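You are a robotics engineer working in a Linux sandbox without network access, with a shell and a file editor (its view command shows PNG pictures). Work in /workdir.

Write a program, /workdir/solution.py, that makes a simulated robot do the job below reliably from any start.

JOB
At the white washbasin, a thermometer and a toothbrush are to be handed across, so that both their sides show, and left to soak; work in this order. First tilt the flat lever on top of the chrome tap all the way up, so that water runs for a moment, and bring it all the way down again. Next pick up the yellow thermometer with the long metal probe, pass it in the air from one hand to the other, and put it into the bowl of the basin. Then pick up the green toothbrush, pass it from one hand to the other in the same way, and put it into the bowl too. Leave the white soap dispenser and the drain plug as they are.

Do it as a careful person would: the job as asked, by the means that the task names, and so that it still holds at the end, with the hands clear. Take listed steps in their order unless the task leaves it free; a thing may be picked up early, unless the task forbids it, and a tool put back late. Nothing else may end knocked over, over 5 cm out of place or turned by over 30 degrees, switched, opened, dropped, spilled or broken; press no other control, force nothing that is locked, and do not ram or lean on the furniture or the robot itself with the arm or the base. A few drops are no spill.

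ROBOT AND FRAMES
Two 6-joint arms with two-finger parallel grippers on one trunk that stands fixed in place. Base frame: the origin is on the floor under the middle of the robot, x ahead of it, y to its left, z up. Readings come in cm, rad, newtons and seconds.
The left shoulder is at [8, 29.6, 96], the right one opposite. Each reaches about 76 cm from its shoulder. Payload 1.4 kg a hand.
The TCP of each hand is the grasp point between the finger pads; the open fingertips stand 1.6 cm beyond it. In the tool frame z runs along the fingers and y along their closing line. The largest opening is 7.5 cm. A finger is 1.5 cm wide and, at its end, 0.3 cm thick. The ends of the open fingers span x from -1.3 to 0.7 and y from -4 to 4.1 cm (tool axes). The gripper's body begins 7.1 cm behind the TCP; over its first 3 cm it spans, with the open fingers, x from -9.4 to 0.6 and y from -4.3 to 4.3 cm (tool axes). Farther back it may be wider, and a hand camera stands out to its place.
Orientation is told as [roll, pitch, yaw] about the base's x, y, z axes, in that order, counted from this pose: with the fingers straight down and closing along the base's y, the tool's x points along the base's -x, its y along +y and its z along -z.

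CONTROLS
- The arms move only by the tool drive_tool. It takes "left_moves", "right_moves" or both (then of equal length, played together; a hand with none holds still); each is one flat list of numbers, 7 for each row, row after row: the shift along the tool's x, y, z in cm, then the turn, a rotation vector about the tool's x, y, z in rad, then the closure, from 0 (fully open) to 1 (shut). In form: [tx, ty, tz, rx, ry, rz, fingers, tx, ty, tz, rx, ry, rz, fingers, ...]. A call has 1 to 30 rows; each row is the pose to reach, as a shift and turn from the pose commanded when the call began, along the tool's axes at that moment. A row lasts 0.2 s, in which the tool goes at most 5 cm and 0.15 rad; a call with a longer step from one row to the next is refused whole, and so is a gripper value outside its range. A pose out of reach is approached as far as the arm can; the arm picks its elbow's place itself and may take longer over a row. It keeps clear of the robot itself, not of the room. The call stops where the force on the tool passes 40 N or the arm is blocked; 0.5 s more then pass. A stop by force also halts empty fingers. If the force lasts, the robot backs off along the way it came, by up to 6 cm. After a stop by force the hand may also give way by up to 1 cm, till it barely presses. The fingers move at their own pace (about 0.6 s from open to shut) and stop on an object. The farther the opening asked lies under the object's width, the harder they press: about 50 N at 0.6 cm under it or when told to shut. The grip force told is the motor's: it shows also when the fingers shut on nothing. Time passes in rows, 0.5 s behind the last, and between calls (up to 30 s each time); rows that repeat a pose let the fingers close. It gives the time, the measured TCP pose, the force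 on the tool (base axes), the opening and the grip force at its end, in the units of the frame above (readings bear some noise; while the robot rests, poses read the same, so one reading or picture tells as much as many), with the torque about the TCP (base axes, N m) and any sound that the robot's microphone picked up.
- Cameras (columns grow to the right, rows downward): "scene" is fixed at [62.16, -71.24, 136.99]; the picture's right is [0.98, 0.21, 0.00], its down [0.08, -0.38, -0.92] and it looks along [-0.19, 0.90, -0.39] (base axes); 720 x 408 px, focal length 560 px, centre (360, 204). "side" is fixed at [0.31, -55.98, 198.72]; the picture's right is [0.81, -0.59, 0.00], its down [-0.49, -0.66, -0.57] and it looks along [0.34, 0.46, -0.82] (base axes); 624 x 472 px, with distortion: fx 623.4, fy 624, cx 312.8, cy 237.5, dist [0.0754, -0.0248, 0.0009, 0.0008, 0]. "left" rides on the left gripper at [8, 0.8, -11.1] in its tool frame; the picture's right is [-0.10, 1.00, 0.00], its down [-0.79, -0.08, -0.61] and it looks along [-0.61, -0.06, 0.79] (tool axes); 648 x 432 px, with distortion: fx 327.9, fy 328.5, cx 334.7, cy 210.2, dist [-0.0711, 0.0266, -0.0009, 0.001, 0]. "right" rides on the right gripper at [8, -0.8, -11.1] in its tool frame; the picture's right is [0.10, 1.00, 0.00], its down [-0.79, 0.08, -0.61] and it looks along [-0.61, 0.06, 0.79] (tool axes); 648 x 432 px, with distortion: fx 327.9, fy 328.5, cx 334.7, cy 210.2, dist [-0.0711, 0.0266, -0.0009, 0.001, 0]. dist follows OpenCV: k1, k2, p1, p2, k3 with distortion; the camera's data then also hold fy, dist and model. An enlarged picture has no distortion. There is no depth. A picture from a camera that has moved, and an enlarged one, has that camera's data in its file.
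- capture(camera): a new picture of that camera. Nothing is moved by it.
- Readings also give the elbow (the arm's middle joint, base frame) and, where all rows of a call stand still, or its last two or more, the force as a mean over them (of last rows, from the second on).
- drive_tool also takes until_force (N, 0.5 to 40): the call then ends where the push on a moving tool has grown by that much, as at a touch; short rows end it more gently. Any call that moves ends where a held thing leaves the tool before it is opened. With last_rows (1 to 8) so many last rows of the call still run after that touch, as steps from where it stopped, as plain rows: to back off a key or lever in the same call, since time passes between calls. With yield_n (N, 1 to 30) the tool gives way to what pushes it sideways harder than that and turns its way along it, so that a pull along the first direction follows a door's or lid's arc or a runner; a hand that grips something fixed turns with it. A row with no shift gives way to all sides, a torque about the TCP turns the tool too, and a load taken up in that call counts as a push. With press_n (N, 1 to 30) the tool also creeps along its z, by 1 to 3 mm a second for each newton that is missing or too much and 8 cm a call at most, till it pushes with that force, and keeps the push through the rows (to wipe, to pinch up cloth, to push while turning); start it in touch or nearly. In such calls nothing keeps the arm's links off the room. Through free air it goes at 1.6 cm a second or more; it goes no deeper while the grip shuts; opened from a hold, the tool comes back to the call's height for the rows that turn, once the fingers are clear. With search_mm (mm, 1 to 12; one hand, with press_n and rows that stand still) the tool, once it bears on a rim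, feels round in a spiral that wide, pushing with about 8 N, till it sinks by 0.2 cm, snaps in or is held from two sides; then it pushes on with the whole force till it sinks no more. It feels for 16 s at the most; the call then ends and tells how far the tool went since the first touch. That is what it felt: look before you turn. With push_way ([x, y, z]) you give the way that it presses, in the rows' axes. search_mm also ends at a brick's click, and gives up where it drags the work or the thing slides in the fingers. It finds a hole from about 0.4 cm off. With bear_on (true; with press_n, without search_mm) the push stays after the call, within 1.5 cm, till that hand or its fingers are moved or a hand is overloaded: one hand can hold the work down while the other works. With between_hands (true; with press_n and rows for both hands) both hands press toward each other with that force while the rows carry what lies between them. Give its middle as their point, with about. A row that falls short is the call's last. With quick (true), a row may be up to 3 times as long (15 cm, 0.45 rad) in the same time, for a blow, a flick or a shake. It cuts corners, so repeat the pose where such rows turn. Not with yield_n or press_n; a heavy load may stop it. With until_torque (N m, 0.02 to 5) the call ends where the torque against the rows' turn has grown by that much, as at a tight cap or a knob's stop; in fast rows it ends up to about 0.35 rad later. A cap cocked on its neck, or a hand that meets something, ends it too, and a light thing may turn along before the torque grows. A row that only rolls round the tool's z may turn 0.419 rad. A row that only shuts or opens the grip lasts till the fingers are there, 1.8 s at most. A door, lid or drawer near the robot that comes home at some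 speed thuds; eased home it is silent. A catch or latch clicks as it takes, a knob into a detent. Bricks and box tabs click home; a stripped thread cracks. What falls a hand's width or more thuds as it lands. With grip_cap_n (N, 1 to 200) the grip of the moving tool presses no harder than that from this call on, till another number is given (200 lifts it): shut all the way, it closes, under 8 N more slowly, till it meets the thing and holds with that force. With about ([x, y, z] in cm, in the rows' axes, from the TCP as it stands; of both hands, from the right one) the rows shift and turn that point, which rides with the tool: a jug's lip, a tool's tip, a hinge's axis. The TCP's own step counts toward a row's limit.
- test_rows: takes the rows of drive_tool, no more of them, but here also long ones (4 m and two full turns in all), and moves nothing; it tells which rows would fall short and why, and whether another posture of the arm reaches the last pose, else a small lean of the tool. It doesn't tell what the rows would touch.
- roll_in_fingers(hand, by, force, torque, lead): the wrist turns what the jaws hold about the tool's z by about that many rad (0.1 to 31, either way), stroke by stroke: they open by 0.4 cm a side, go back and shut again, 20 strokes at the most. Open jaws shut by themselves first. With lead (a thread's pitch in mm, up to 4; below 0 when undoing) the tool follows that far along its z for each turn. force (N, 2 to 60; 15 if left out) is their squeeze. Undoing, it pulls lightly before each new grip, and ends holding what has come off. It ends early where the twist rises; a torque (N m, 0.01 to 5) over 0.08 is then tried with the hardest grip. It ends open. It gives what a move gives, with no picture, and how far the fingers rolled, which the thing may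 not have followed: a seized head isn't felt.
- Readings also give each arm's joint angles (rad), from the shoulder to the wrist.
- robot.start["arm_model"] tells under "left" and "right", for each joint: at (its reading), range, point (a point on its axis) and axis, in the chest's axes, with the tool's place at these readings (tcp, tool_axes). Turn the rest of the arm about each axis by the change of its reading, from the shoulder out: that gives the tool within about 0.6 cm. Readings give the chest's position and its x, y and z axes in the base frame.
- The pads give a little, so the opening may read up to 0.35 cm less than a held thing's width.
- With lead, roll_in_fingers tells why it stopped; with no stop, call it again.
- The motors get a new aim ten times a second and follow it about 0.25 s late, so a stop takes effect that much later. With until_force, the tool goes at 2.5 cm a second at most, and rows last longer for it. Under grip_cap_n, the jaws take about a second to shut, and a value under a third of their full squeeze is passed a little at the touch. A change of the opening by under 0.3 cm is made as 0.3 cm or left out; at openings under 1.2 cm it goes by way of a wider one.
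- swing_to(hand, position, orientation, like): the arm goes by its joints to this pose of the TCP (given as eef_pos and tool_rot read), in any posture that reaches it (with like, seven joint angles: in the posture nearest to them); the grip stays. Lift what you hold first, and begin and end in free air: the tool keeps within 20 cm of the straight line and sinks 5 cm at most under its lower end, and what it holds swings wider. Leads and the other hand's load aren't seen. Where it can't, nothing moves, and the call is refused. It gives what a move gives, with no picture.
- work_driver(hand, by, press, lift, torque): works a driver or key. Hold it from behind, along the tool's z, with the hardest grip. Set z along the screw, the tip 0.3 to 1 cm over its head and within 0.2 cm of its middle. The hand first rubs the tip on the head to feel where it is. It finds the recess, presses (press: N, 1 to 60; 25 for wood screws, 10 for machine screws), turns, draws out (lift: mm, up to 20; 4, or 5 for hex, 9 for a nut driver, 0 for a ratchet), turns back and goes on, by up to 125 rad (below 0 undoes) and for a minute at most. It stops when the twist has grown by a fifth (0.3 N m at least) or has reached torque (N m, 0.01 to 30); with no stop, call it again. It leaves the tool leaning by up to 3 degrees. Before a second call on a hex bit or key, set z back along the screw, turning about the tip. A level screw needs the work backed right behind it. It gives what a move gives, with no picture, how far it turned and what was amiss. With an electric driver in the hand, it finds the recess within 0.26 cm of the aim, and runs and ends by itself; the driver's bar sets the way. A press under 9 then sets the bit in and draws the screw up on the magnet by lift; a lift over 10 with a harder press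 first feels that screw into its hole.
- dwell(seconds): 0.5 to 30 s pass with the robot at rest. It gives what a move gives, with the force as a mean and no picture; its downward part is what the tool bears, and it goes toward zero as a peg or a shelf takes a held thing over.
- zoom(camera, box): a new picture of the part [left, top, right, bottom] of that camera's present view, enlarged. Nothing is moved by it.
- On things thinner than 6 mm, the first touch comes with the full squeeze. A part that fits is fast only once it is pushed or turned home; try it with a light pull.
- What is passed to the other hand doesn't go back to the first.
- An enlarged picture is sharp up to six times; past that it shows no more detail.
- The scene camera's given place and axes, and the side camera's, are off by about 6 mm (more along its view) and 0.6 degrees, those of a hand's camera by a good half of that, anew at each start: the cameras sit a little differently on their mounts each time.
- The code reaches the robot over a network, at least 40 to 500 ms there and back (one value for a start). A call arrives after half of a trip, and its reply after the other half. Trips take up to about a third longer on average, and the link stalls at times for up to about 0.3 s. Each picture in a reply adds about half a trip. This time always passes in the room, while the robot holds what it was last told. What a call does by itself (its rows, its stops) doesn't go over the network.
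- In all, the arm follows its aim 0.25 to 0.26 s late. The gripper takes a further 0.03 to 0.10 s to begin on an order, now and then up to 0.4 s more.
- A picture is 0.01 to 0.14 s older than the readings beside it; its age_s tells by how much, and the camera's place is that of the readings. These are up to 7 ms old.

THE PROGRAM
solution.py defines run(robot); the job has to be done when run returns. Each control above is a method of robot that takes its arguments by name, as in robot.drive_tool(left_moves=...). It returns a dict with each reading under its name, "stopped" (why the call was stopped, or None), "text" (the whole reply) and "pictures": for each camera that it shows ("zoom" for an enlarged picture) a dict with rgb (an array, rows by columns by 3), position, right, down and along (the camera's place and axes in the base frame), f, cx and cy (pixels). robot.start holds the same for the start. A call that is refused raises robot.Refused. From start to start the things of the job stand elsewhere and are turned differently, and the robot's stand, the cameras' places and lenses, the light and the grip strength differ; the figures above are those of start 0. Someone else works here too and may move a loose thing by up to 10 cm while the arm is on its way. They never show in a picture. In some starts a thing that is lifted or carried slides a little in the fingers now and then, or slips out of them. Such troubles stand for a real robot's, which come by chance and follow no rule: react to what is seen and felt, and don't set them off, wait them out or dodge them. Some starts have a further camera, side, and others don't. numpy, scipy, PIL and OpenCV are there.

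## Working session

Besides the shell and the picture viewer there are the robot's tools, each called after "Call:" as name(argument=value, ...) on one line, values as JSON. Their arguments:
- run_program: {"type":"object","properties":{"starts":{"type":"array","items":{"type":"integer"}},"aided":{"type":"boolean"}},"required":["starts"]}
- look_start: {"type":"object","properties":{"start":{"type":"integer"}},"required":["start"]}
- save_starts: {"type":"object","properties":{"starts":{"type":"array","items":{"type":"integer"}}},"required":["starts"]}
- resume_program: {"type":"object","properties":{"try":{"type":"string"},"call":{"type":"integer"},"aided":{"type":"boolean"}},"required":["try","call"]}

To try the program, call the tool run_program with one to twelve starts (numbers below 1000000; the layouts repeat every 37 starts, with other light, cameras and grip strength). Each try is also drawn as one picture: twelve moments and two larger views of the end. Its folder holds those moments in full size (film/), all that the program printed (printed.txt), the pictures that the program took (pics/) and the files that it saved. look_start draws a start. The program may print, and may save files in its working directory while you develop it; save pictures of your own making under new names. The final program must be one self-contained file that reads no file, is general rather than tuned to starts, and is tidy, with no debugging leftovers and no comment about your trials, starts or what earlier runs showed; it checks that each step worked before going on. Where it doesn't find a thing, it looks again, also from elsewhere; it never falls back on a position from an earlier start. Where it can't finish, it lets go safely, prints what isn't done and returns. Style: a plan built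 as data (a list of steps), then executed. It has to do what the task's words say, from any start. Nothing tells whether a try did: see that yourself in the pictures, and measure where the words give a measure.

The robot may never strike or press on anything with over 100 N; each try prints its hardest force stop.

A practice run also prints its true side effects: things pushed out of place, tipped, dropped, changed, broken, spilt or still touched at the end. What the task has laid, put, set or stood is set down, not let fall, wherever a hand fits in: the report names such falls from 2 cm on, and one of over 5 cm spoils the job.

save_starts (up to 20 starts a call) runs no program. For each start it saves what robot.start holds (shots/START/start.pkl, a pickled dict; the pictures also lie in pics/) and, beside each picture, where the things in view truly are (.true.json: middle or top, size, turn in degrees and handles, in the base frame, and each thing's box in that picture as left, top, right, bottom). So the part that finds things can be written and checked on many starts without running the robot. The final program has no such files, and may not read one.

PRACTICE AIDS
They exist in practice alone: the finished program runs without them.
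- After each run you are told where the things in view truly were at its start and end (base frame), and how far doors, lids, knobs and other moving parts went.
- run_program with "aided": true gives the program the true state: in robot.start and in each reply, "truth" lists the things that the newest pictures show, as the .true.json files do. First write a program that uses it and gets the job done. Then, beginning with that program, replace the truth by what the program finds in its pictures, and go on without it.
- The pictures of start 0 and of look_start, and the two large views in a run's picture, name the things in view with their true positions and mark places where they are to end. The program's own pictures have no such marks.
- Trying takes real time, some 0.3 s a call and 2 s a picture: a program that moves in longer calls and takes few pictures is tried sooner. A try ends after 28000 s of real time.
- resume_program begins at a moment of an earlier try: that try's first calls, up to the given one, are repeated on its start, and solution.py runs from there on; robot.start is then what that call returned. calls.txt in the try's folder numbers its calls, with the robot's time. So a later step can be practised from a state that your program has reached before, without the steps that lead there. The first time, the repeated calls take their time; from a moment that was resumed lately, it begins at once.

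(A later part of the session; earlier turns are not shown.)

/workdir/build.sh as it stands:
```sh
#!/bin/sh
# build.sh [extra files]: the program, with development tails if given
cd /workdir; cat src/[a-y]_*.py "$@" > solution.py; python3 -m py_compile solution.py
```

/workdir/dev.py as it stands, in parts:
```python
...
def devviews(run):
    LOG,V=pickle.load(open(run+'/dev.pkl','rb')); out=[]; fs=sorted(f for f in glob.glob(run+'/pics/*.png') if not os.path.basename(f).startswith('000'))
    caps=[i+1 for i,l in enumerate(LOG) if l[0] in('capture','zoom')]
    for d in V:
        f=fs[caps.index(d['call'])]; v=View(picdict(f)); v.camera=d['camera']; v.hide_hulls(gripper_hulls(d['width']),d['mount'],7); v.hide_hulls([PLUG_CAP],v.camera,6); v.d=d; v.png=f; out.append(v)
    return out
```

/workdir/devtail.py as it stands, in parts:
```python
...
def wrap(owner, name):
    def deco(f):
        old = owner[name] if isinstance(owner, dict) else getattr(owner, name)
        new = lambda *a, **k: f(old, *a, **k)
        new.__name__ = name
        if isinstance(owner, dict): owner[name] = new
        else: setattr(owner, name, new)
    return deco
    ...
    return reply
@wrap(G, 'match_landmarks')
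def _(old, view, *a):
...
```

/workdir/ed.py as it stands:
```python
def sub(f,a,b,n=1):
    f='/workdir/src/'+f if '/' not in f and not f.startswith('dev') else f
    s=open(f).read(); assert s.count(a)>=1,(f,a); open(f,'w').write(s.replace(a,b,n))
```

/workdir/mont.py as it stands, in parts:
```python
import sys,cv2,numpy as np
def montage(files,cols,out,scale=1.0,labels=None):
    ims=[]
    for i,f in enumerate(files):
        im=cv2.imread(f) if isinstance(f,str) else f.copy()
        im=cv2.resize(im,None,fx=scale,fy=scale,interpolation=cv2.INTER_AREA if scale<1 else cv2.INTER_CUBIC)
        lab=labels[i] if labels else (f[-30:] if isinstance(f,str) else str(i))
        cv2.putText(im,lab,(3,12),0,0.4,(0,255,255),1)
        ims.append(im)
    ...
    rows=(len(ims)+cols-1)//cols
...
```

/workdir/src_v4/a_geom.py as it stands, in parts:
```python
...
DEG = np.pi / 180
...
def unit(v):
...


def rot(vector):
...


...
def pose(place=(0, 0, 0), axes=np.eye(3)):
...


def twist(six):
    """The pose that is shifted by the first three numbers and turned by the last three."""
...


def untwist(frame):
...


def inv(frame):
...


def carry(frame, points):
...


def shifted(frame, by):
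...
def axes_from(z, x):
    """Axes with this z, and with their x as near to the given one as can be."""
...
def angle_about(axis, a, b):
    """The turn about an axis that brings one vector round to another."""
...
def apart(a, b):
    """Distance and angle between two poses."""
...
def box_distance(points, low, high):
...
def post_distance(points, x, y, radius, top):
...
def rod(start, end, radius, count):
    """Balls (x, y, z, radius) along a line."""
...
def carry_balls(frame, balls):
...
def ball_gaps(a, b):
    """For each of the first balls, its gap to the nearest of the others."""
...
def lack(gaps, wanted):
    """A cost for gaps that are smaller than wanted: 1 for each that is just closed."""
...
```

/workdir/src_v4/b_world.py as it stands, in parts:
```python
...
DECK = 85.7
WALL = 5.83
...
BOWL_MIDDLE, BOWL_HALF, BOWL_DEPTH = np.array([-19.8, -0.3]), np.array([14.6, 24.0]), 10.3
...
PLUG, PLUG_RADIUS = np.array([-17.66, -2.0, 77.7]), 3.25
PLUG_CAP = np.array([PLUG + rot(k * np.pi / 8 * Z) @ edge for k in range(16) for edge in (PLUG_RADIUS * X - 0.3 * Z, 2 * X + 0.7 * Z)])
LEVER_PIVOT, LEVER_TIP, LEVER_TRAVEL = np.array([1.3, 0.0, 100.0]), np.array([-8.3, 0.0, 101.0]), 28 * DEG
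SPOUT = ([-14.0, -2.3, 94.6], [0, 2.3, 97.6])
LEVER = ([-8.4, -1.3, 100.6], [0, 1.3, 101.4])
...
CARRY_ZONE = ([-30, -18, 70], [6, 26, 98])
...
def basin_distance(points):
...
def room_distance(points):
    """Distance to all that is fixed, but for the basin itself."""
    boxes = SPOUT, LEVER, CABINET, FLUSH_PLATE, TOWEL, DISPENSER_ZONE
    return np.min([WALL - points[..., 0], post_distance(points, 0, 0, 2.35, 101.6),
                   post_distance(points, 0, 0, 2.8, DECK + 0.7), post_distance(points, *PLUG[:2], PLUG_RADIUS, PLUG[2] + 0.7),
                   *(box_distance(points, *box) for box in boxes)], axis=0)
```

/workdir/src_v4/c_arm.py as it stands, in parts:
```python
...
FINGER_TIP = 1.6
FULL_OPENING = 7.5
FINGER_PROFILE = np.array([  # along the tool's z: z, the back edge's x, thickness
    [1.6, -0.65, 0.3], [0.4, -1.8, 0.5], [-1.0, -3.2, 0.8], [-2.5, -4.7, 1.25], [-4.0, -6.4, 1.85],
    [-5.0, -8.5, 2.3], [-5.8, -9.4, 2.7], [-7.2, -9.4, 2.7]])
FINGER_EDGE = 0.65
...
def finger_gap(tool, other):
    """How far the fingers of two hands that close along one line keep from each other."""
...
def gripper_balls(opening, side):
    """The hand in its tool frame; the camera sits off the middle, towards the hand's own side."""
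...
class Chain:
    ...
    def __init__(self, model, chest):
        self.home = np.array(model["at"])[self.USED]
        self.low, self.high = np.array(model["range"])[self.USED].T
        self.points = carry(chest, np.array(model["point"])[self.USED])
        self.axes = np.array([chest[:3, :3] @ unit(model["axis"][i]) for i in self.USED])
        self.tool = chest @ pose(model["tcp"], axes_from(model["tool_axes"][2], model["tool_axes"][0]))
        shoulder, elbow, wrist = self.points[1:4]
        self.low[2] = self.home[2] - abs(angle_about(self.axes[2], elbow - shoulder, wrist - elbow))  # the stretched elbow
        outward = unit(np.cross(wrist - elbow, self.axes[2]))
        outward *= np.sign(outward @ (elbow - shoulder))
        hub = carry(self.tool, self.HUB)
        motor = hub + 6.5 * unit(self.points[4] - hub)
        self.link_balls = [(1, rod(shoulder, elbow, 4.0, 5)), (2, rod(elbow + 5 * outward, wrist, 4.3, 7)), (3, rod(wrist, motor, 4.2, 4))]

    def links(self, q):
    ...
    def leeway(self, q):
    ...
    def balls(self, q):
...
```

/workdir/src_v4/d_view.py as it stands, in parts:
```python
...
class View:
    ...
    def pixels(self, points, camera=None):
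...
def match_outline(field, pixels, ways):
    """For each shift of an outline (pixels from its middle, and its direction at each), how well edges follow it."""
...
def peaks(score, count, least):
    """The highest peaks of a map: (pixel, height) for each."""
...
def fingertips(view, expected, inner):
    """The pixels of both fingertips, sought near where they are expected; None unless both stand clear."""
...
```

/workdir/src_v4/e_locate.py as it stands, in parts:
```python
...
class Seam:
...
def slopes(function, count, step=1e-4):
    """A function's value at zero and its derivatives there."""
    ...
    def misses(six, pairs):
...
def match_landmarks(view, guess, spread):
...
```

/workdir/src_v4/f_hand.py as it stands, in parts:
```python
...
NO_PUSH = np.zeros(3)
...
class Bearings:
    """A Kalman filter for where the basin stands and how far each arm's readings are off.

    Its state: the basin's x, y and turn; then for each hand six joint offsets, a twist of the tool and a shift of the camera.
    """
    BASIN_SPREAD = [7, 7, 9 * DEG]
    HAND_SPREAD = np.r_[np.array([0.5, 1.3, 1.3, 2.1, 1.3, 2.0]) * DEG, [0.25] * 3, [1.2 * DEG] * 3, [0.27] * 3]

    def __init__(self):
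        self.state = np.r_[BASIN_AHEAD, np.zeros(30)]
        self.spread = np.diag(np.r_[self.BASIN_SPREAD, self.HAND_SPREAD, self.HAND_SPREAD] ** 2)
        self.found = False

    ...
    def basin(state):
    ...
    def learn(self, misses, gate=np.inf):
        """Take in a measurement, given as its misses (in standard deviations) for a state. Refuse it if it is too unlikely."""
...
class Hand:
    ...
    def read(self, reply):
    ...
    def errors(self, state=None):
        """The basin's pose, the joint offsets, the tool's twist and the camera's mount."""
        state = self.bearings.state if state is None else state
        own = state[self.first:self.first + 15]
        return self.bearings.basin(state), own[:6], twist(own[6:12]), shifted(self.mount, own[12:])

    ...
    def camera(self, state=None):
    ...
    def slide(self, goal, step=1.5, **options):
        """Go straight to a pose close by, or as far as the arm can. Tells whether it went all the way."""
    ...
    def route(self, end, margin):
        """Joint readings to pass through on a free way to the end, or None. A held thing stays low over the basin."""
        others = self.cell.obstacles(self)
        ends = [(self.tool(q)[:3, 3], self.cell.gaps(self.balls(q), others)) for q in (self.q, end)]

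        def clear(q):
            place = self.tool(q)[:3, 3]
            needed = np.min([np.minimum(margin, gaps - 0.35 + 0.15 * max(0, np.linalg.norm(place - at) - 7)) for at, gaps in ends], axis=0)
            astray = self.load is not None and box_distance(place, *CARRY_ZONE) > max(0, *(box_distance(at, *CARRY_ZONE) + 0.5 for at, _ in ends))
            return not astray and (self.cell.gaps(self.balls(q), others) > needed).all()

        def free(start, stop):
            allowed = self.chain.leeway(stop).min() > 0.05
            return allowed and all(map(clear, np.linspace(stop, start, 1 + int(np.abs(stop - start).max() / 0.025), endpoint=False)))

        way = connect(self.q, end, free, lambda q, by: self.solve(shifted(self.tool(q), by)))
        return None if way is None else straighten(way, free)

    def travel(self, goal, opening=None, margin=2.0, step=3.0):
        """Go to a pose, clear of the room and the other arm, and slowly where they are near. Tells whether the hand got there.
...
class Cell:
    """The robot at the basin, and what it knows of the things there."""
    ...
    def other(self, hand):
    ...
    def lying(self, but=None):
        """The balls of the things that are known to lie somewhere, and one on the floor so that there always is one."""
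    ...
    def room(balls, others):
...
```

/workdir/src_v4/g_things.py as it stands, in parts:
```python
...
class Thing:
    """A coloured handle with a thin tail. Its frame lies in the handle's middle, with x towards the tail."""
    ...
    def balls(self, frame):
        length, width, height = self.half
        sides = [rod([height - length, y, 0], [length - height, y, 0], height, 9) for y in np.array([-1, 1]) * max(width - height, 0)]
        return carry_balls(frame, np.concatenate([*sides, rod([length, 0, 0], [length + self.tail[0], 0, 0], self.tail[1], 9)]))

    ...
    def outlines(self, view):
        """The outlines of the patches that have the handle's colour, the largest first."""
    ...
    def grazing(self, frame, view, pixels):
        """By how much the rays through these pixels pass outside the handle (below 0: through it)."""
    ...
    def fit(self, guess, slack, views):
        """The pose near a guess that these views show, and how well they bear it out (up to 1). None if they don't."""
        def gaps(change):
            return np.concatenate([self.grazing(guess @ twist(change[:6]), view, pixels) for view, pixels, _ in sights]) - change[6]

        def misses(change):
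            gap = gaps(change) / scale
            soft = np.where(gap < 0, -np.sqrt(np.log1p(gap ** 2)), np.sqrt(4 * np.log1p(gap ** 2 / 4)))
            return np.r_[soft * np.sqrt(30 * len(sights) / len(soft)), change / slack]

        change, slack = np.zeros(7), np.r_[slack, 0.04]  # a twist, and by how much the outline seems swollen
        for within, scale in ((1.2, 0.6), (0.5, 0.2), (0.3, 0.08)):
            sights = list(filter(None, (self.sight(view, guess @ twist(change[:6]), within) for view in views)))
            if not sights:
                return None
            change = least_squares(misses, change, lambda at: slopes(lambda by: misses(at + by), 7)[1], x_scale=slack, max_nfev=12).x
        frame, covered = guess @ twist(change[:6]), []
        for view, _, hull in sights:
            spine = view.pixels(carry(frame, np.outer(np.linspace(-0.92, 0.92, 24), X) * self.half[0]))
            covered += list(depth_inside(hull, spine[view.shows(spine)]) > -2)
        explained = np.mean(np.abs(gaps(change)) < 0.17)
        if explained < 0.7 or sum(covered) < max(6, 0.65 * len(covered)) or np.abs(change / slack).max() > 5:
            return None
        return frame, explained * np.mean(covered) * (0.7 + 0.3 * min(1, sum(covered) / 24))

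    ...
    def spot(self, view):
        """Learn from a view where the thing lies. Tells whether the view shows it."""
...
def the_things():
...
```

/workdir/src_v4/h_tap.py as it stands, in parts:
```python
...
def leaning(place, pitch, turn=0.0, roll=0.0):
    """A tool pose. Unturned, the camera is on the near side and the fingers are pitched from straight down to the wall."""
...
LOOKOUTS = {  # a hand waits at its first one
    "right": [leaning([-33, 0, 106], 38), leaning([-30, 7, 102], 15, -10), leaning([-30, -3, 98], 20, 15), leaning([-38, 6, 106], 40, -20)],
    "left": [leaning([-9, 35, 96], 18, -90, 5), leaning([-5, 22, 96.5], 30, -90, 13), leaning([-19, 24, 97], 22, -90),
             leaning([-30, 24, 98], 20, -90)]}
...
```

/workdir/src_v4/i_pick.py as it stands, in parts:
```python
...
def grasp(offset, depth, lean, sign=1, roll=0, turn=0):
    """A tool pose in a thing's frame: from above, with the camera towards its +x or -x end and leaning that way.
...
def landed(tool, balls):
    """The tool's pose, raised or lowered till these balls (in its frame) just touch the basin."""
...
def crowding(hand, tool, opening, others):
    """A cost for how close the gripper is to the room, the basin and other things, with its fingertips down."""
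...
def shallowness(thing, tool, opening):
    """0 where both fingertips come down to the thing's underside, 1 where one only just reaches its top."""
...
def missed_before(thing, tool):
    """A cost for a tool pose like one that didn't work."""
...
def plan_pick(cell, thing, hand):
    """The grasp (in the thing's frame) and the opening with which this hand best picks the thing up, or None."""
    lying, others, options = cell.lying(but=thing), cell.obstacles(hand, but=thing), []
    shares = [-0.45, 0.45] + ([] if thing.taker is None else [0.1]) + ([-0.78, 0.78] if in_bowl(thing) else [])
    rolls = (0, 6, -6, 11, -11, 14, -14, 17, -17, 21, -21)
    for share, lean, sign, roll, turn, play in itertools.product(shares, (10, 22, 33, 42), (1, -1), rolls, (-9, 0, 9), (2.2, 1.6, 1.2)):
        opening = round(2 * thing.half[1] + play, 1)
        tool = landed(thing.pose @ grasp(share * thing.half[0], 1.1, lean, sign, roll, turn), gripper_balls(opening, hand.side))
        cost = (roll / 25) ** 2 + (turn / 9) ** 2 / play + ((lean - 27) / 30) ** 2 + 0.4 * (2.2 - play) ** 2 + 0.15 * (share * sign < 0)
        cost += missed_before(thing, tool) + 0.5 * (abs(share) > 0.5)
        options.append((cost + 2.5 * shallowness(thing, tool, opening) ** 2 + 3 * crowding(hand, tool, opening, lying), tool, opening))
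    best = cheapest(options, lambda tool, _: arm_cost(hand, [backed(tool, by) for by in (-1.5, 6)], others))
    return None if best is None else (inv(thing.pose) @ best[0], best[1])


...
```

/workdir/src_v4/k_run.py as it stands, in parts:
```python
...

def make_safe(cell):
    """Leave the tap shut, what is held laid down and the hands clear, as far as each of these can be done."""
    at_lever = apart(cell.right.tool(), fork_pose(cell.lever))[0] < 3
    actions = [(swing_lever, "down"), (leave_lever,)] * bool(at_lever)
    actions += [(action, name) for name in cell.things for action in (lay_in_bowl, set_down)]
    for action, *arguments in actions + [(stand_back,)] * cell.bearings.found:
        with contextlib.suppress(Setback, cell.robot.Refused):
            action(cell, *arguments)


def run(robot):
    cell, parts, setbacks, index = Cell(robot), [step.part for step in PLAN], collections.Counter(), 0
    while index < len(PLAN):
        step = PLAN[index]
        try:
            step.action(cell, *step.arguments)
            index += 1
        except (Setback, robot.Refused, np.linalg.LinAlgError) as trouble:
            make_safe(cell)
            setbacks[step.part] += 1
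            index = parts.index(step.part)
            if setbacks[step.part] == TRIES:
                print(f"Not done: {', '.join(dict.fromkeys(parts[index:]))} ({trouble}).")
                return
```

```bash
cd /workdir && cat > wrap1.py <<'E'
R = {
('b_world.py',8): '''BOWL_PROFILE = np.array([  # bowl_radius, height
    [0, 75.4], [0.3, 75.65], [0.45, 75.9], [0.58, 76.35], [0.68, 77.15], [0.79, 78.1], [0.926, 82.3], [1, DECK]])''',
('b_world.py',10): '''PLUG_CAP = np.array([PLUG + rot(k * np.pi / 8 * Z) @ edge for k in range(16)
                     for edge in (PLUG_RADIUS * X - 0.3 * Z, 2 * X + 0.7 * Z)])''',
('c_arm.py',20): '''    edges = np.r_[np.interp(z, *FINGER_PROFILE[::-1, :2].T), np.full(len(z), FINGER_EDGE)]
    outline = np.c_[edges, 0 * edges, np.r_[z, z], 0 * edges]''',
('c_arm.py',50): '''        bent = abs(angle_about(self.axes[2], elbow - shoulder, wrist - elbow))
        self.low[2] = self.home[2] - bent  # the elbow goes no farther than straight''',
('c_arm.py',55): '''        self.link_balls = [(1, rod(shoulder, elbow, 4.0, 5)), (2, rod(elbow + 5 * outward, wrist, 4.3, 7)),
                           (3, rod(wrist, motor, 4.2, 4))]''',
('c_arm.py',93): '''        signs = np.sign(np.r_[1, axes[1:4] @ axes[1], 1, 1])
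        turns = signs * [swing, raised, bend, pitch - raised - bend, yaw, roll]''',
('d_view.py',12): '''        distortion = np.array(picture.get("dist", np.zeros(5)))
        self.rgb = cv2.undistort(np.ascontiguousarray(picture["rgb"], np.uint8), matrix, distortion)''',
('d_view.py',56): '''            pixels = np.clip(self.pixels(points, camera), -4000, 4000).round().astype(np.int32)
            cv2.fillConvexPoly(mask, cv2.convexHull(pixels), 1)''',
('d_view.py',117): '''    return sum(cv2.filter2D(np.float32(part(field)), -1, np.float32(part(kernel)), borderType=cv2.BORDER_CONSTANT)''',
('e_locate.py',31): '''        scores = [match_outline(view.edges, scale * pixels, ways) for scale in scales]
        return peaks(np.max(scores, axis=0), 4, self.least)''',
('f_hand.py',14): '''    """A way of free straight legs between two sets of joint readings, by trees that grow from both, or None."""''',
('f_hand.py',38): '''        points = [q for a, b in zip(way, way[1:]) for q in np.linspace(a, b, 3, endpoint=False)] + way[-1:]''',
('f_hand.py',39): '''        way, at = way[:1], 0''',
('f_hand.py',49): '''    Its state: the basin's x, y and turn; then for each hand six joint offsets, a twist of the tool and a shift of
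    the camera.''',
('f_hand.py',64): '''        """Take in a measurement, given as its misses (in standard deviations) for a state, unless too unlikely."""''',
('f_hand.py',98): '''        self.bearings.learn(lambda state: ((Bearings.basin(state) @ self.tool(state=state))[:3, 3] - tcp) / 0.8)''',
('f_hand.py',102): '''        self.width = reply[self.name + "_grip_width"]''',
('f_hand.py',103): None,
('f_hand.py',146): '''        With a push (N), or several in turn, the tool presses that hard on what it meets. Without one, the command
        stays as far beyond the readings as it is.''',
('f_hand.py',228): '''            needed = np.min([gaps - 0.35 + 0.15 * max(0, np.linalg.norm(place - at) - 7) for at, gaps in ends], axis=0)''',
('f_hand.py',229): '''            astray = self.load is not None and box_distance(place, *CARRY_ZONE) > stray''',
('f_hand.py',230): '''            return not astray and (self.cell.gaps(self.balls(q), others) > np.minimum(margin, needed)).all()''',
('f_hand.py',233): '''            points = np.linspace(stop, start, 1 + int(np.abs(stop - start).max() / 0.025), endpoint=False)''',
('f_hand.py',234): '''            return self.chain.leeway(stop).min() > 0.05 and all(map(clear, points))''',
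('f_hand.py',240): '''        """Go to a pose, clear of the room and the other arm, and slowly near them. Tells whether the hand got there.''',
('f_hand.py',273): '''        state = self.bearings.state
        _, slope = slopes(lambda nudge: untwist(inv(guess) @ self.camera(state + nudge)), len(state))''',
('f_hand.py',283): '''        inner = [view.pixels(apex - np.outer([3, 3.5, 4], Z), mount) for apex in apexes]
        tips = fingertips(view, view.pixels(apexes, mount), inner)''',
('f_hand.py',285): '''            self.bearings.learn(lambda state: (view.pixels(apexes, self.errors(state)[3]) - tips).ravel() / 1.5, 14)''',
('f_hand.py',316): '''        middles, radii = balls[:, :3], balls[:, 3]
        return np.array([room_distance(middles) - radii, basin_distance(middles) - radii, ball_gaps(balls, others)])''',
('g_things.py',7): '''
    # How far a guess of the pose may be off, along and about the thing's axes.
    ON_DECK = np.array([3, 2, 0.15, 3 * DEG, 1.5 * DEG, 0.5])''',
('g_things.py',14): '''        self.half, self.rounding = np.array(half), rounding  # the handle's half sizes, and the radius of its edges
        self.tail = tail  # length and radius''',
('g_things.py',23): '''        sides = [rod([height - length, y, 0], [length - height, y, 0], height, 9)
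                 for y in np.array([-1, 1]) * max(width - height, 0)]''',
('g_things.py',24): '''        tail = rod([length, 0, 0], [length + self.tail[0], 0, 0], self.tail[1], 9)
        return carry_balls(frame, np.concatenate([*sides, tail]))''',
('g_things.py',27): '''        """The pose in which the thing lies with its handle's middle over this place and its tail along this way."""''',
('g_things.py',44): '''                mask = np.uint8(ndimage.binary_dilation(core, iterations=3) & tinted & (saturation > 0.66 * least))''',
('g_things.py',47): '''            view.patches[self.name] = [each[:, 0].astype(float) for each in found if cv2.contourArea(each) > 40]''',
('g_things.py',59): '''        """The patches about the handle at this pose: the view, their free outer pixels and their hull, or None."""''',
('g_things.py',60): '''        outlines = self.outlines(view)
        gaps = [np.percentile(self.grazing(frame, view, outline[::3]), [35, 90]) for outline in outlines]''',
('g_things.py',61): '''        close = [outline for outline, gap in zip(outlines, gaps) if gap[0] < within and gap[1] < 3.5 * within]''',
('g_things.py',72): '''            frame = guess @ twist(change[:6])
            return np.concatenate([self.grazing(frame, view, pixels) for view, pixels, _ in sights]) - change[6]''',
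('g_things.py',84): '''            change = least_squares(misses, change, lambda at: slopes(lambda by: misses(at + by), 7)[1],
                                   x_scale=slack, max_nfev=12).x''',
('g_things.py',112): '''        areas = [np.sum(np.linalg.norm(np.cross(rays, at), axis=1) < 1.7) * (at @ at) for at in places]''',
('g_things.py',113): '''        return np.clip(np.subtract(*areas) / np.prod(view.focal), -1, 1)''',
('g_things.py',126): '''        """Fits to the patches of the handle's colour. A patch may be a part only, so it is tried as either end."""''',
('g_things.py',169): '''    things = [Thing("thermometer", colours=[(44, 72, 0.3), (34, 72, 0.42)], half=(4.28, 1.3, 0.68), rounding=0.58,
                    tail=(10.2, 0.2), spared=(-2.9, 0, 0, 1.8)),''',
('g_things.py',170): '''              Thing("toothbrush", colours=[(85, 155, 0.25)], half=(6.24, 0.52, 0.58), rounding=0.46,
                    tail=(5.6, 0.5), spared=(10.5, 0, 0, 1.2))]''',
('h_tap.py',6): '''    """A tool pose. Unturned, the camera is on the near side and the fingers are pitched from down to the wall."""''',
('h_tap.py',7): '''    pitched = axes_from([np.sin(pitch * DEG), 0, -np.cos(pitch * DEG)], -X)
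    return pose(place, rot(-roll * DEG * Y) @ rot(turn * DEG * Z) @ pitched)''',
('h_tap.py',11): '''    "right": [leaning([-33, 0, 106], 38), leaning([-30, 7, 102], 15, -10),
              leaning([-30, -3, 98], 20, 15), leaning([-38, 6, 106], 40, -20)],''',
('h_tap.py',12): '''    "left": [leaning([-9, 35, 96], 18, -90, 5), leaning([-5, 22, 96.5], 30, -90, 13),''',
('h_tap.py',13): '''             leaning([-19, 24, 97], 22, -90), leaning([-30, 24, 98], 20, -90)]}''',
('h_tap.py',26): '''    if apart(hand.tool(), goal)[0] < 3:
        return True
    return hand.travel(goal, FULL_OPENING) or hand.travel(shifted(goal, [-4, 0, -2]), FULL_OPENING)''',
('h_tap.py',57): '''    """Where the fingers, one over the lever's end and one under it, push it up (1) or down (-1) to this angle."""''',
('h_tap.py',64): '''    side = -way * np.sign(tool[2, 1]) * hand.width / 2
    pad = carry(tool, np.outer(np.linspace(-4, FINGER_TIP, 29), Z) + side * Y) - LEVER_PIVOT''',
('i_pick.py',24): '''    room, basin, things = Cell.gaps(balls, others)
    gaps = [room.min(), basin[upper].min()]''',
('i_pick.py',25): '''    return lack([*gaps, things.min()], [0.9, 1.2, 1.0]) + 10 * (min(gaps) < 0.05)''',
('i_pick.py',35): '''    """A cost for the arm's postures at these tool poses; inf if it can't take one of them with the least gap."""''',
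('i_pick.py',70): '''    leans, rolls, turns = (10, 22, 33, 42), (0, 6, -6, 11, -11, 14, -14, 17, -17, 21, -21), (-9, 0, 9)''',
('i_pick.py',71): '''    for share, lean, sign, roll, turn, play in itertools.product(shares, leans, (1, -1), rolls, turns, (2.2, 1.6, 1.2)):''',
('i_pick.py',73): '''        grip = grasp(share * thing.half[0], 1.1, lean, sign, roll, turn)
        tool = landed(thing.pose @ grip, gripper_balls(opening, hand.side))''',
('i_pick.py',74): '''        cost = (roll / 25) ** 2 + (turn / 9) ** 2 / play + ((lean - 27) / 30) ** 2 + 0.4 * (2.2 - play) ** 2''',
('i_pick.py',75): '''        cost += 0.15 * (share * sign < 0) + 0.5 * (abs(share) > 0.5) + missed_before(thing, tool)''',
('i_pick.py',76): '''        cost += 2.5 * shallowness(thing, tool, opening) ** 2 + 3 * crowding(hand, tool, opening, lying)
        options.append((cost, tool, opening))''',
('i_pick.py',91): '''        before = crowding(hand, thing.pose @ grip, opening, neighbours)
        now = crowding(hand, thing.pose @ grip, opening, hand.cell.lying(but=thing))''',
('i_pick.py',105): '''    radius = thing.half[1] if along < thing.half[0] + 1 else thing.tail[1]
    lacking = PLUG_RADIUS + radius + 0.8 - np.hypot(*nearest[:2])''',
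('i_pick.py',107): '''        goal = shifted(hand.tool(), lacking * unit(nearest * [1, 1, 0]) + 0.5 * Z)
        hand.slide(goal, step=0.5, opening=0, push=NO_PUSH)''',
('i_pick.py',115): '''        crowded = sum(lack(hand.cell.room(balls + [*share * by, 0], others), 2.5) for share in (0.3, 0.6, 1))
        return crowded + 0.02 * np.linalg.norm(by)''',
('i_pick.py',152): '''        guess = hand.tool() @ pose(axes=rot(swung * DEG * Y)) @ thing.grip @ pose(slid * X)
        fit = thing.fit(guess, Thing.IN_HAND, [view])''',
('i_pick.py',160): '''    """Take the thing in a hand. One that is in the bowl after its pass stays there if its taker can't get at it."""''',
('i_pick.py',166): '''        first = thing.taker or cell.left''',
('i_pick.py',167): '''        for hand in [first] if soaking else [first, cell.other(first)]:''',
('j_pass.py',9): '''    """A frame of the held thing, in the tool's: along the handle to the camera, and with its z towards the hand."""''',
('j_pass.py',17): '''        outward = np.linalg.norm(tool[:3, 3] - thing.grip[:3, 3]) / thing.half[0]
        return lack(finger_gap(np.eye(4), tool), 2.2) + 0.05 * outward ** 2''',
('j_pass.py',32): '''    places = itertools.product((-20, -23), (3, 7, 11), (92.5, 95))
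    for (x, y, z), heading, pitch in itertools.product(places, (115, 126, 137, 150), (0, 12, 24)):''',
('j_pass.py',35): '''        from_plug = carry_balls(tool, thing.balls(thing.grip))[:, :2] - PLUG[:2]
        over_plug = lack(np.linalg.norm(from_plug, axis=1).min(), PLUG_RADIUS + 3)''',
('j_pass.py',99): '''    """The tool's pose when the held thing, so tilted, is as near to a resting pose as it can come, and its fall."""''',
('j_pass.py',118): '''            off_middle = np.linalg.norm([x, y] - BOWL_MIDDLE)
            cost = 2 * lack(gaps, 2.5) + (height / 4) ** 2 + 0.3 * fall + 0.5 * hollow + (off_middle / 12) ** 2''',
}
import collections
by=collections.defaultdict(dict)
for (f,n),t in R.items(): by[f][n]=t
for f,d in by.items():
    L=open('src_v4/'+f).read().split('\n'); out=[]
    for i,l in enumerate(L,1):
        if i in d:
            if d[i] is not None: out.append(d[i])
        else: out.append(l)
    open('src/'+f,'w').write('\n'.join(out))
E
python3 wrap1.py && python3 - <<'E'
from ed import sub
sub('b_world.py','''    return np.min([WALL - points[..., 0], post_distance(points, 0, 0, 2.35, 101.6),
                   post_distance(points, 0, 0, 2.8, DECK + 0.7), post_distance(points, *PLUG[:2], PLUG_RADIUS, PLUG[2] + 0.7),
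                   *(box_distance(points, *box) for box in boxes)], axis=0)''','''    posts = TAP_BODY, TAP_FOOT, (*PLUG[:2], PLUG_RADIUS, PLUG[2] + 0.7)
    return np.min([WALL - points[..., 0], *(post_distance(points, *post) for post in posts),
                   *(box_distance(points, *box) for box in boxes)], axis=0)''')
sub('b_world.py','SPOUT = (','TAP_BODY, TAP_FOOT = (0, 0, 2.35, 101.6), (0, 0, 2.8, DECK + 0.7)\nSPOUT = (')
sub('f_hand.py','''for q in (self.q, end)]

        def clear''','''for q in (self.q, end)]
        stray = max(0, *(box_distance(at, *CARRY_ZONE) + 0.5 for at, _ in ends))

        def clear''')
sub('k_run.py','''def make_safe(cell):''','''def troubles(robot):
    """What a step may fail by: its own checks, a refused call, or a picture that can't be worked out."""
    return Setback, robot.Refused, ValueError, cv2.error


def make_safe(cell):''')
sub('k_run.py','contextlib.suppress(Setback, cell.robot.Refused)','contextlib.suppress(*troubles(cell.robot))')
sub('k_run.py','except (Setback, robot.Refused, np.linalg.LinAlgError) as trouble','except troubles(robot) as trouble')
E
diff -r src_v4 src | grep -v '^[0-9-]' | grep '^<' | awk 'length($0)<=122' | cut -c1-150; awk 'length($0)>120 {print FILENAME":"FNR":"$0}' src/*.py
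```

```text
<     return np.min([WALL - points[..., 0], post_distance(points, 0, 0, 2.35, 101.6),
<         at = 0
<         self.width, self.squeeze = reply[self.name + "_grip_width"], reply[self.name + "_grip_force"]
<         self.force = np.array(reply[self.name + "_contact_force"])
<             return not astray and (self.cell.gaps(self.balls(q), others) > needed).all()
<             allowed = self.chain.leeway(stop).min() > 0.05
<         gaps = [np.percentile(self.grazing(frame, view, outline[::3]), [35, 90]) for outline in self.outlines(view)]
<         return np.clip(np.subtract(*areas), -1, 1)
<               Thing("toothbrush", [(85, 155, 0.25)], (6.24, 0.52, 0.58), 0.46, (5.6, 0.5), (10.5, 0, 0, 1.2))]
<     "left": [leaning([-9, 35, 96], 18, -90, 5), leaning([-5, 22, 96.5], 30, -90, 13), leaning([-19, 24, 97], 22, -90),
<              leaning([-30, 24, 98], 20, -90)]}
<     return lack([*gaps, ball_gaps(balls, others).min()], [0.9, 1.2, 1.0]) + 10 * (min(gaps) < 0.05)
<     rolls = (0, 6, -6, 11, -11, 14, -14, 17, -17, 21, -21)
<         cost += missed_before(thing, tool) + 0.5 * (abs(share) > 0.5)
<         for hand in hands:
<         with contextlib.suppress(Setback, cell.robot.Refused):
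<         except (Setback, robot.Refused, np.linalg.LinAlgError) as trouble:
```

```bash
cd /workdir && python3 - <<'E'
from ed import sub
sub('f_hand.py','        stray = max(0,','        beyond = max(0,')
sub('f_hand.py','*CARRY_ZONE) > stray','*CARRY_ZONE) > beyond')
s=open('devtail.py').read()
if "wrap(Hand, 'read')" not in s:
    s=s.replace("@wrap(G, 'match_landmarks')","""@wrap(Hand, 'read')
def _(old, self, reply):
    old(self, reply); self.squeeze = reply[self.name + '_grip_force']; self.force = np.array(reply[self.name + '_contact_force'])
@wrap(G, 'match_landmarks')""")
    open('devtail.py','w').write(s)
E
cat dev.py | head -30; cat dry.py | head -60; cat t27.py | head -30
```

```text
import glob,pickle,os,json,time
import numpy as np
np.set_printoptions(precision=2,suppress=True,linewidth=200)
for _f in sorted(glob.glob('/workdir/src/[a-y]_*.py')): exec(compile(open(_f).read(),_f,'exec'))
import lib
from lib import gam
from mont import montage
def picdict(png):
    p=json.load(open(png[:-4]+'.json')); p['rgb']=cv2.imread(png)[:,:,::-1].copy(); return p
def toolpose(r,h): return pose(r[h+'_eef_pos'],lib.rpy2R(r[h+'_tool_rot']))
def truebasin(s):
    F=lib.tapframe(s); return pose(F.o,F.R)
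def show(view,g=.75): return gam(view.rgb[:,:,::-1].copy(),g)
def poly(im,P,col=(0,255,0),closed=False): cv2.polylines(im,[np.round(np.clip(P,-4000,4000)*8).astype(np.int32)],closed,col,1,cv2.LINE_AA,3)
def dot(im,p,col=(0,0,255),r=2): cv2.circle(im,tuple(int(x) for x in np.round(np.clip(p,-4000,4000)*8)),int(r*8),col,1,cv2.LINE_AA,3)
def devviews(run):
    LOG,V=pickle.load(open(run+'/dev.pkl','rb')); out=[]; fs=sorted(f for f in glob.glob(run+'/pics/*.png') if not os.path.basename(f).startswith('000'))
    caps=[i+1 for i,l in enumerate(LOG) if l[0] in('capture','zoom')]
    for d in V:
        f=fs[caps.index(d['call'])]; v=View(picdict(f)); v.camera=d['camera']; v.hide_hulls(gripper_hulls(d['width']),d['mount'],7); v.hide_hulls([PLUG_CAP],v.camera,6); v.d=d; v.png=f; out.append(v)
    return out
exec(open("/workdir/dev.py").read())
import sys
class Fake:
    class Refused(Exception): pass
    def __init__(s,n): s.start=pickle.load(open(f'shots/{n}/start.pkl','rb'))
def drive(self,path,opening=None,push=None,rest=1):
    self.q=self.aim=list(path)[-1]; self.cell.rows+=len(list(path))
    if opening is not None: self.opening=opening; self.width=opening if opening>getattr(self.cell,'w',0)-0.6 else self.cell.w
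    return True
Hand.drive=drive
def survey(hand,view=None): return list(hand.cell.things.values())
def check_grip(hand,at_basin=True): return True
Hand.look=lambda self,at_basin=True:None
Thing.fit=lambda self,g,s,v:(g,1)
Cell.call=lambda *a,**k:None
def setup(s):
    c=Cell(Fake(s)); B=truebasin(s); c.bearings.state[:]=0; c.bearings.state[:3]=B[0,3],B[1,3],np.arctan2(B[1,0],B[0,0]); c.bearings.found=True; c.rows=0; T=lib.truth(s); B=inv(B)
    for n,t in c.things.items():
        tt=T['bath thermometer' if n[1]=='h' else 'toothbrush']; a=B[:3,:3]@rot(tt['yaw']*DEG*Z)@X; t.pose=t.resting(carry(B,tt['centre'])-a*t.tail[0]/2,a)
    return c
def desc(g): return f'off {g[0,3]:4.1f} sg {np.sign(g[0,0]):+.0f} lean {np.arcsin(abs(g[0,2]))/DEG:.0f} roll {np.arcsin(g[2,1])/DEG:3.0f} turn {np.arcsin(g[0,1])/DEG:.0f}'
OUT=[]
def spy(n,f):
    old=globals()[n]
    def g(*a):
        t0=time.time(); r=old(*a); OUT.append(f'{n[5:]} {time.time()-t0:.1f}s '+('None' if r is None else f(r,*a))); return r
    globals()[n]=g
spy('plan_pick',lambda r,c,t,h:f'{h.name[0]} {t.pose[:2,3].round(1)} {desc(r[0])} w{r[1]}')
spy('plan_pass',lambda r,c,t:f'{r[:3,3].round()}')
spy('plan_lay',lambda r,c,h,t:f'{carry(r,h.load.tail[0]/2*X).round(1)} {np.arctan2(r[1,0],r[0,0])/DEG:.0f} t{t} f{lowered(h,r,t)[1]:.1f}')
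_t=Hand.travel
def travel(self,goal,*a,**k):
    r=_t(self,goal,*a,**k)
    if not r: OUT.append(f'FAIL {self.name} {goal[:3,3].round()} ik={self.solve(goal) is not None}')
    return r
Hand.travel=travel
def job(c,names=None):
    for n in names or c.things:
        c.w=2*c.things[n].half[1]
        try: pick_up(c,n); pass_across(c,n); lay_in_bowl(c,n)
        except Setback as e: OUT.append('STUCK '+str(e))
        print('   ',' | '.join(OUT)); OUT.clear()
if __name__=='__main__':
  for s in map(int,sys.argv[1:]):
    c=setup(s); print(s); find_basin(c); look_over(c); job(c,os.environ.get('N','').split()); stand_back(c)
"""t27.py RUNS: moves of things that aren't held, and falls at release"""
import pickle,sys,numpy as np
np.set_printoptions(precision=1,suppress=True)
for run in sys.argv[1:]:
    LOG,V=pickle.load(open(run+'/dev.pkl','rb')); out=[]
    for name in ('bath thermometer','toothbrush'):
        seq=[(i+1,np.array(t['centre']),t['tilt'],t['yaw'],r) for i,(c,a,r,*_) in enumerate(LOG) for t in r.get('truth') or [] if t['name']==name]
        for (i,p,t,y,r0),(j,q,u,w,r) in zip(seq,seq[1:]):
            if p[2]<87 and p[2]>85.9 and q[2]<87 and (np.linalg.norm(p-q)>0.45 or abs(t-u)>20): out.append(f'{name[-7:]} moved@{j} {q-p} tilt {t}>{u}')
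            for h in ('left','right'):
                k=h+'_grip_width'
                if k in r and k in r0 and p[2]<82 and r0[h+'_grip_force']>10 and r[h+'_grip_force']<5: out.append(f'{name[-7:]} fall@{j} {p[2]-seq[-1][1][2]:.1f}') if p[2]-seq[-1][1][2]>0.01 or name=='toothbrush' else None
    print(run[5:],'; '.join(out))
```

```bash
cd /workdir && mkdir -p old && sed 's#/workdir/src/#/workdir/src_v4/#' dev.py > old/dev.py && sed 's#/workdir/dev.py#/workdir/old/dev.py#' dry.py > dry_old.py && (python3 dry_old.py 0 3 9 15 21 27 36 > o1.txt 2>&1 &  python3 dry.py 0 3 9 15 21 27 36 > o2.txt 2>&1; wait); diff <(sed -E 's/ [0-9.]+s / /g' o1.txt) <(sed -E 's/ [0-9.]+s / /g' o2.txt) && echo same; head -4 o2.txt | cut -c1-220
cat > t51.py <<'E'
import sys
exec(open(sys.argv[1]).read())
for v in devviews('runs/017_start147')[::4]:
    r=match_landmarks(v,v.camera,np.diag([.5,.5,.5,.02,.02,.02])**2); out=[round(r[3],3)]
    for t in the_things().values():
        if t.spot(v): out.append((t.pose[:3,3].round(3).tolist(),round(t.tail_votes,3)))
    print(out)
E
(python3 t51.py old/dev.py > o1.txt 2>&1 & python3 t51.py dev.py > o2.txt 2>&1; wait); diff o1.txt o2.txt && echo same; cut -c1-200 o2.txt | head -4; ./build.sh devtail.py
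```

```text
same
0
    pick 1.0s l [ 1.6 13. ] off -1.4 sg +1 lean 31 roll  11 turn 9 w4.2 | pass 0.2s [-18.   7.  92.] | lay 3.4s [-25.   -2.   76.6] 105 t0 f1.1
    pick 0.8s l [-9.3 24.8] off  3.2 sg +1 lean 22 roll   0 turn -0 w3.2 | pass 0.2s [-22.  10.  93.] | lay 3.0s [-19.   10.   77.3] 165 t0 f0.2
3
same
[np.float64(49.95), ([0.989, 9.475, 86.357], np.float64(1.205)), ([-2.762, 8.621, 86.221], np.float64(1.02))]
[np.float64(25.951), ([0.92, 9.204, 86.367], np.float64(1.401)), ([-3.226, 8.217, 86.274], np.float64(1.127))]
[np.float64(59.54), ([-0.117, 13.656, 86.402], np.float64(1.172)), ([-2.49, 8.501, 86.22], np.float64(0.82))]
[np.float64(20.127), ([-0.522, 13.632, 86.383], np.float64(1.085)), ([-2.965, 8.332, 86.286], np.float64(1.304))]
```

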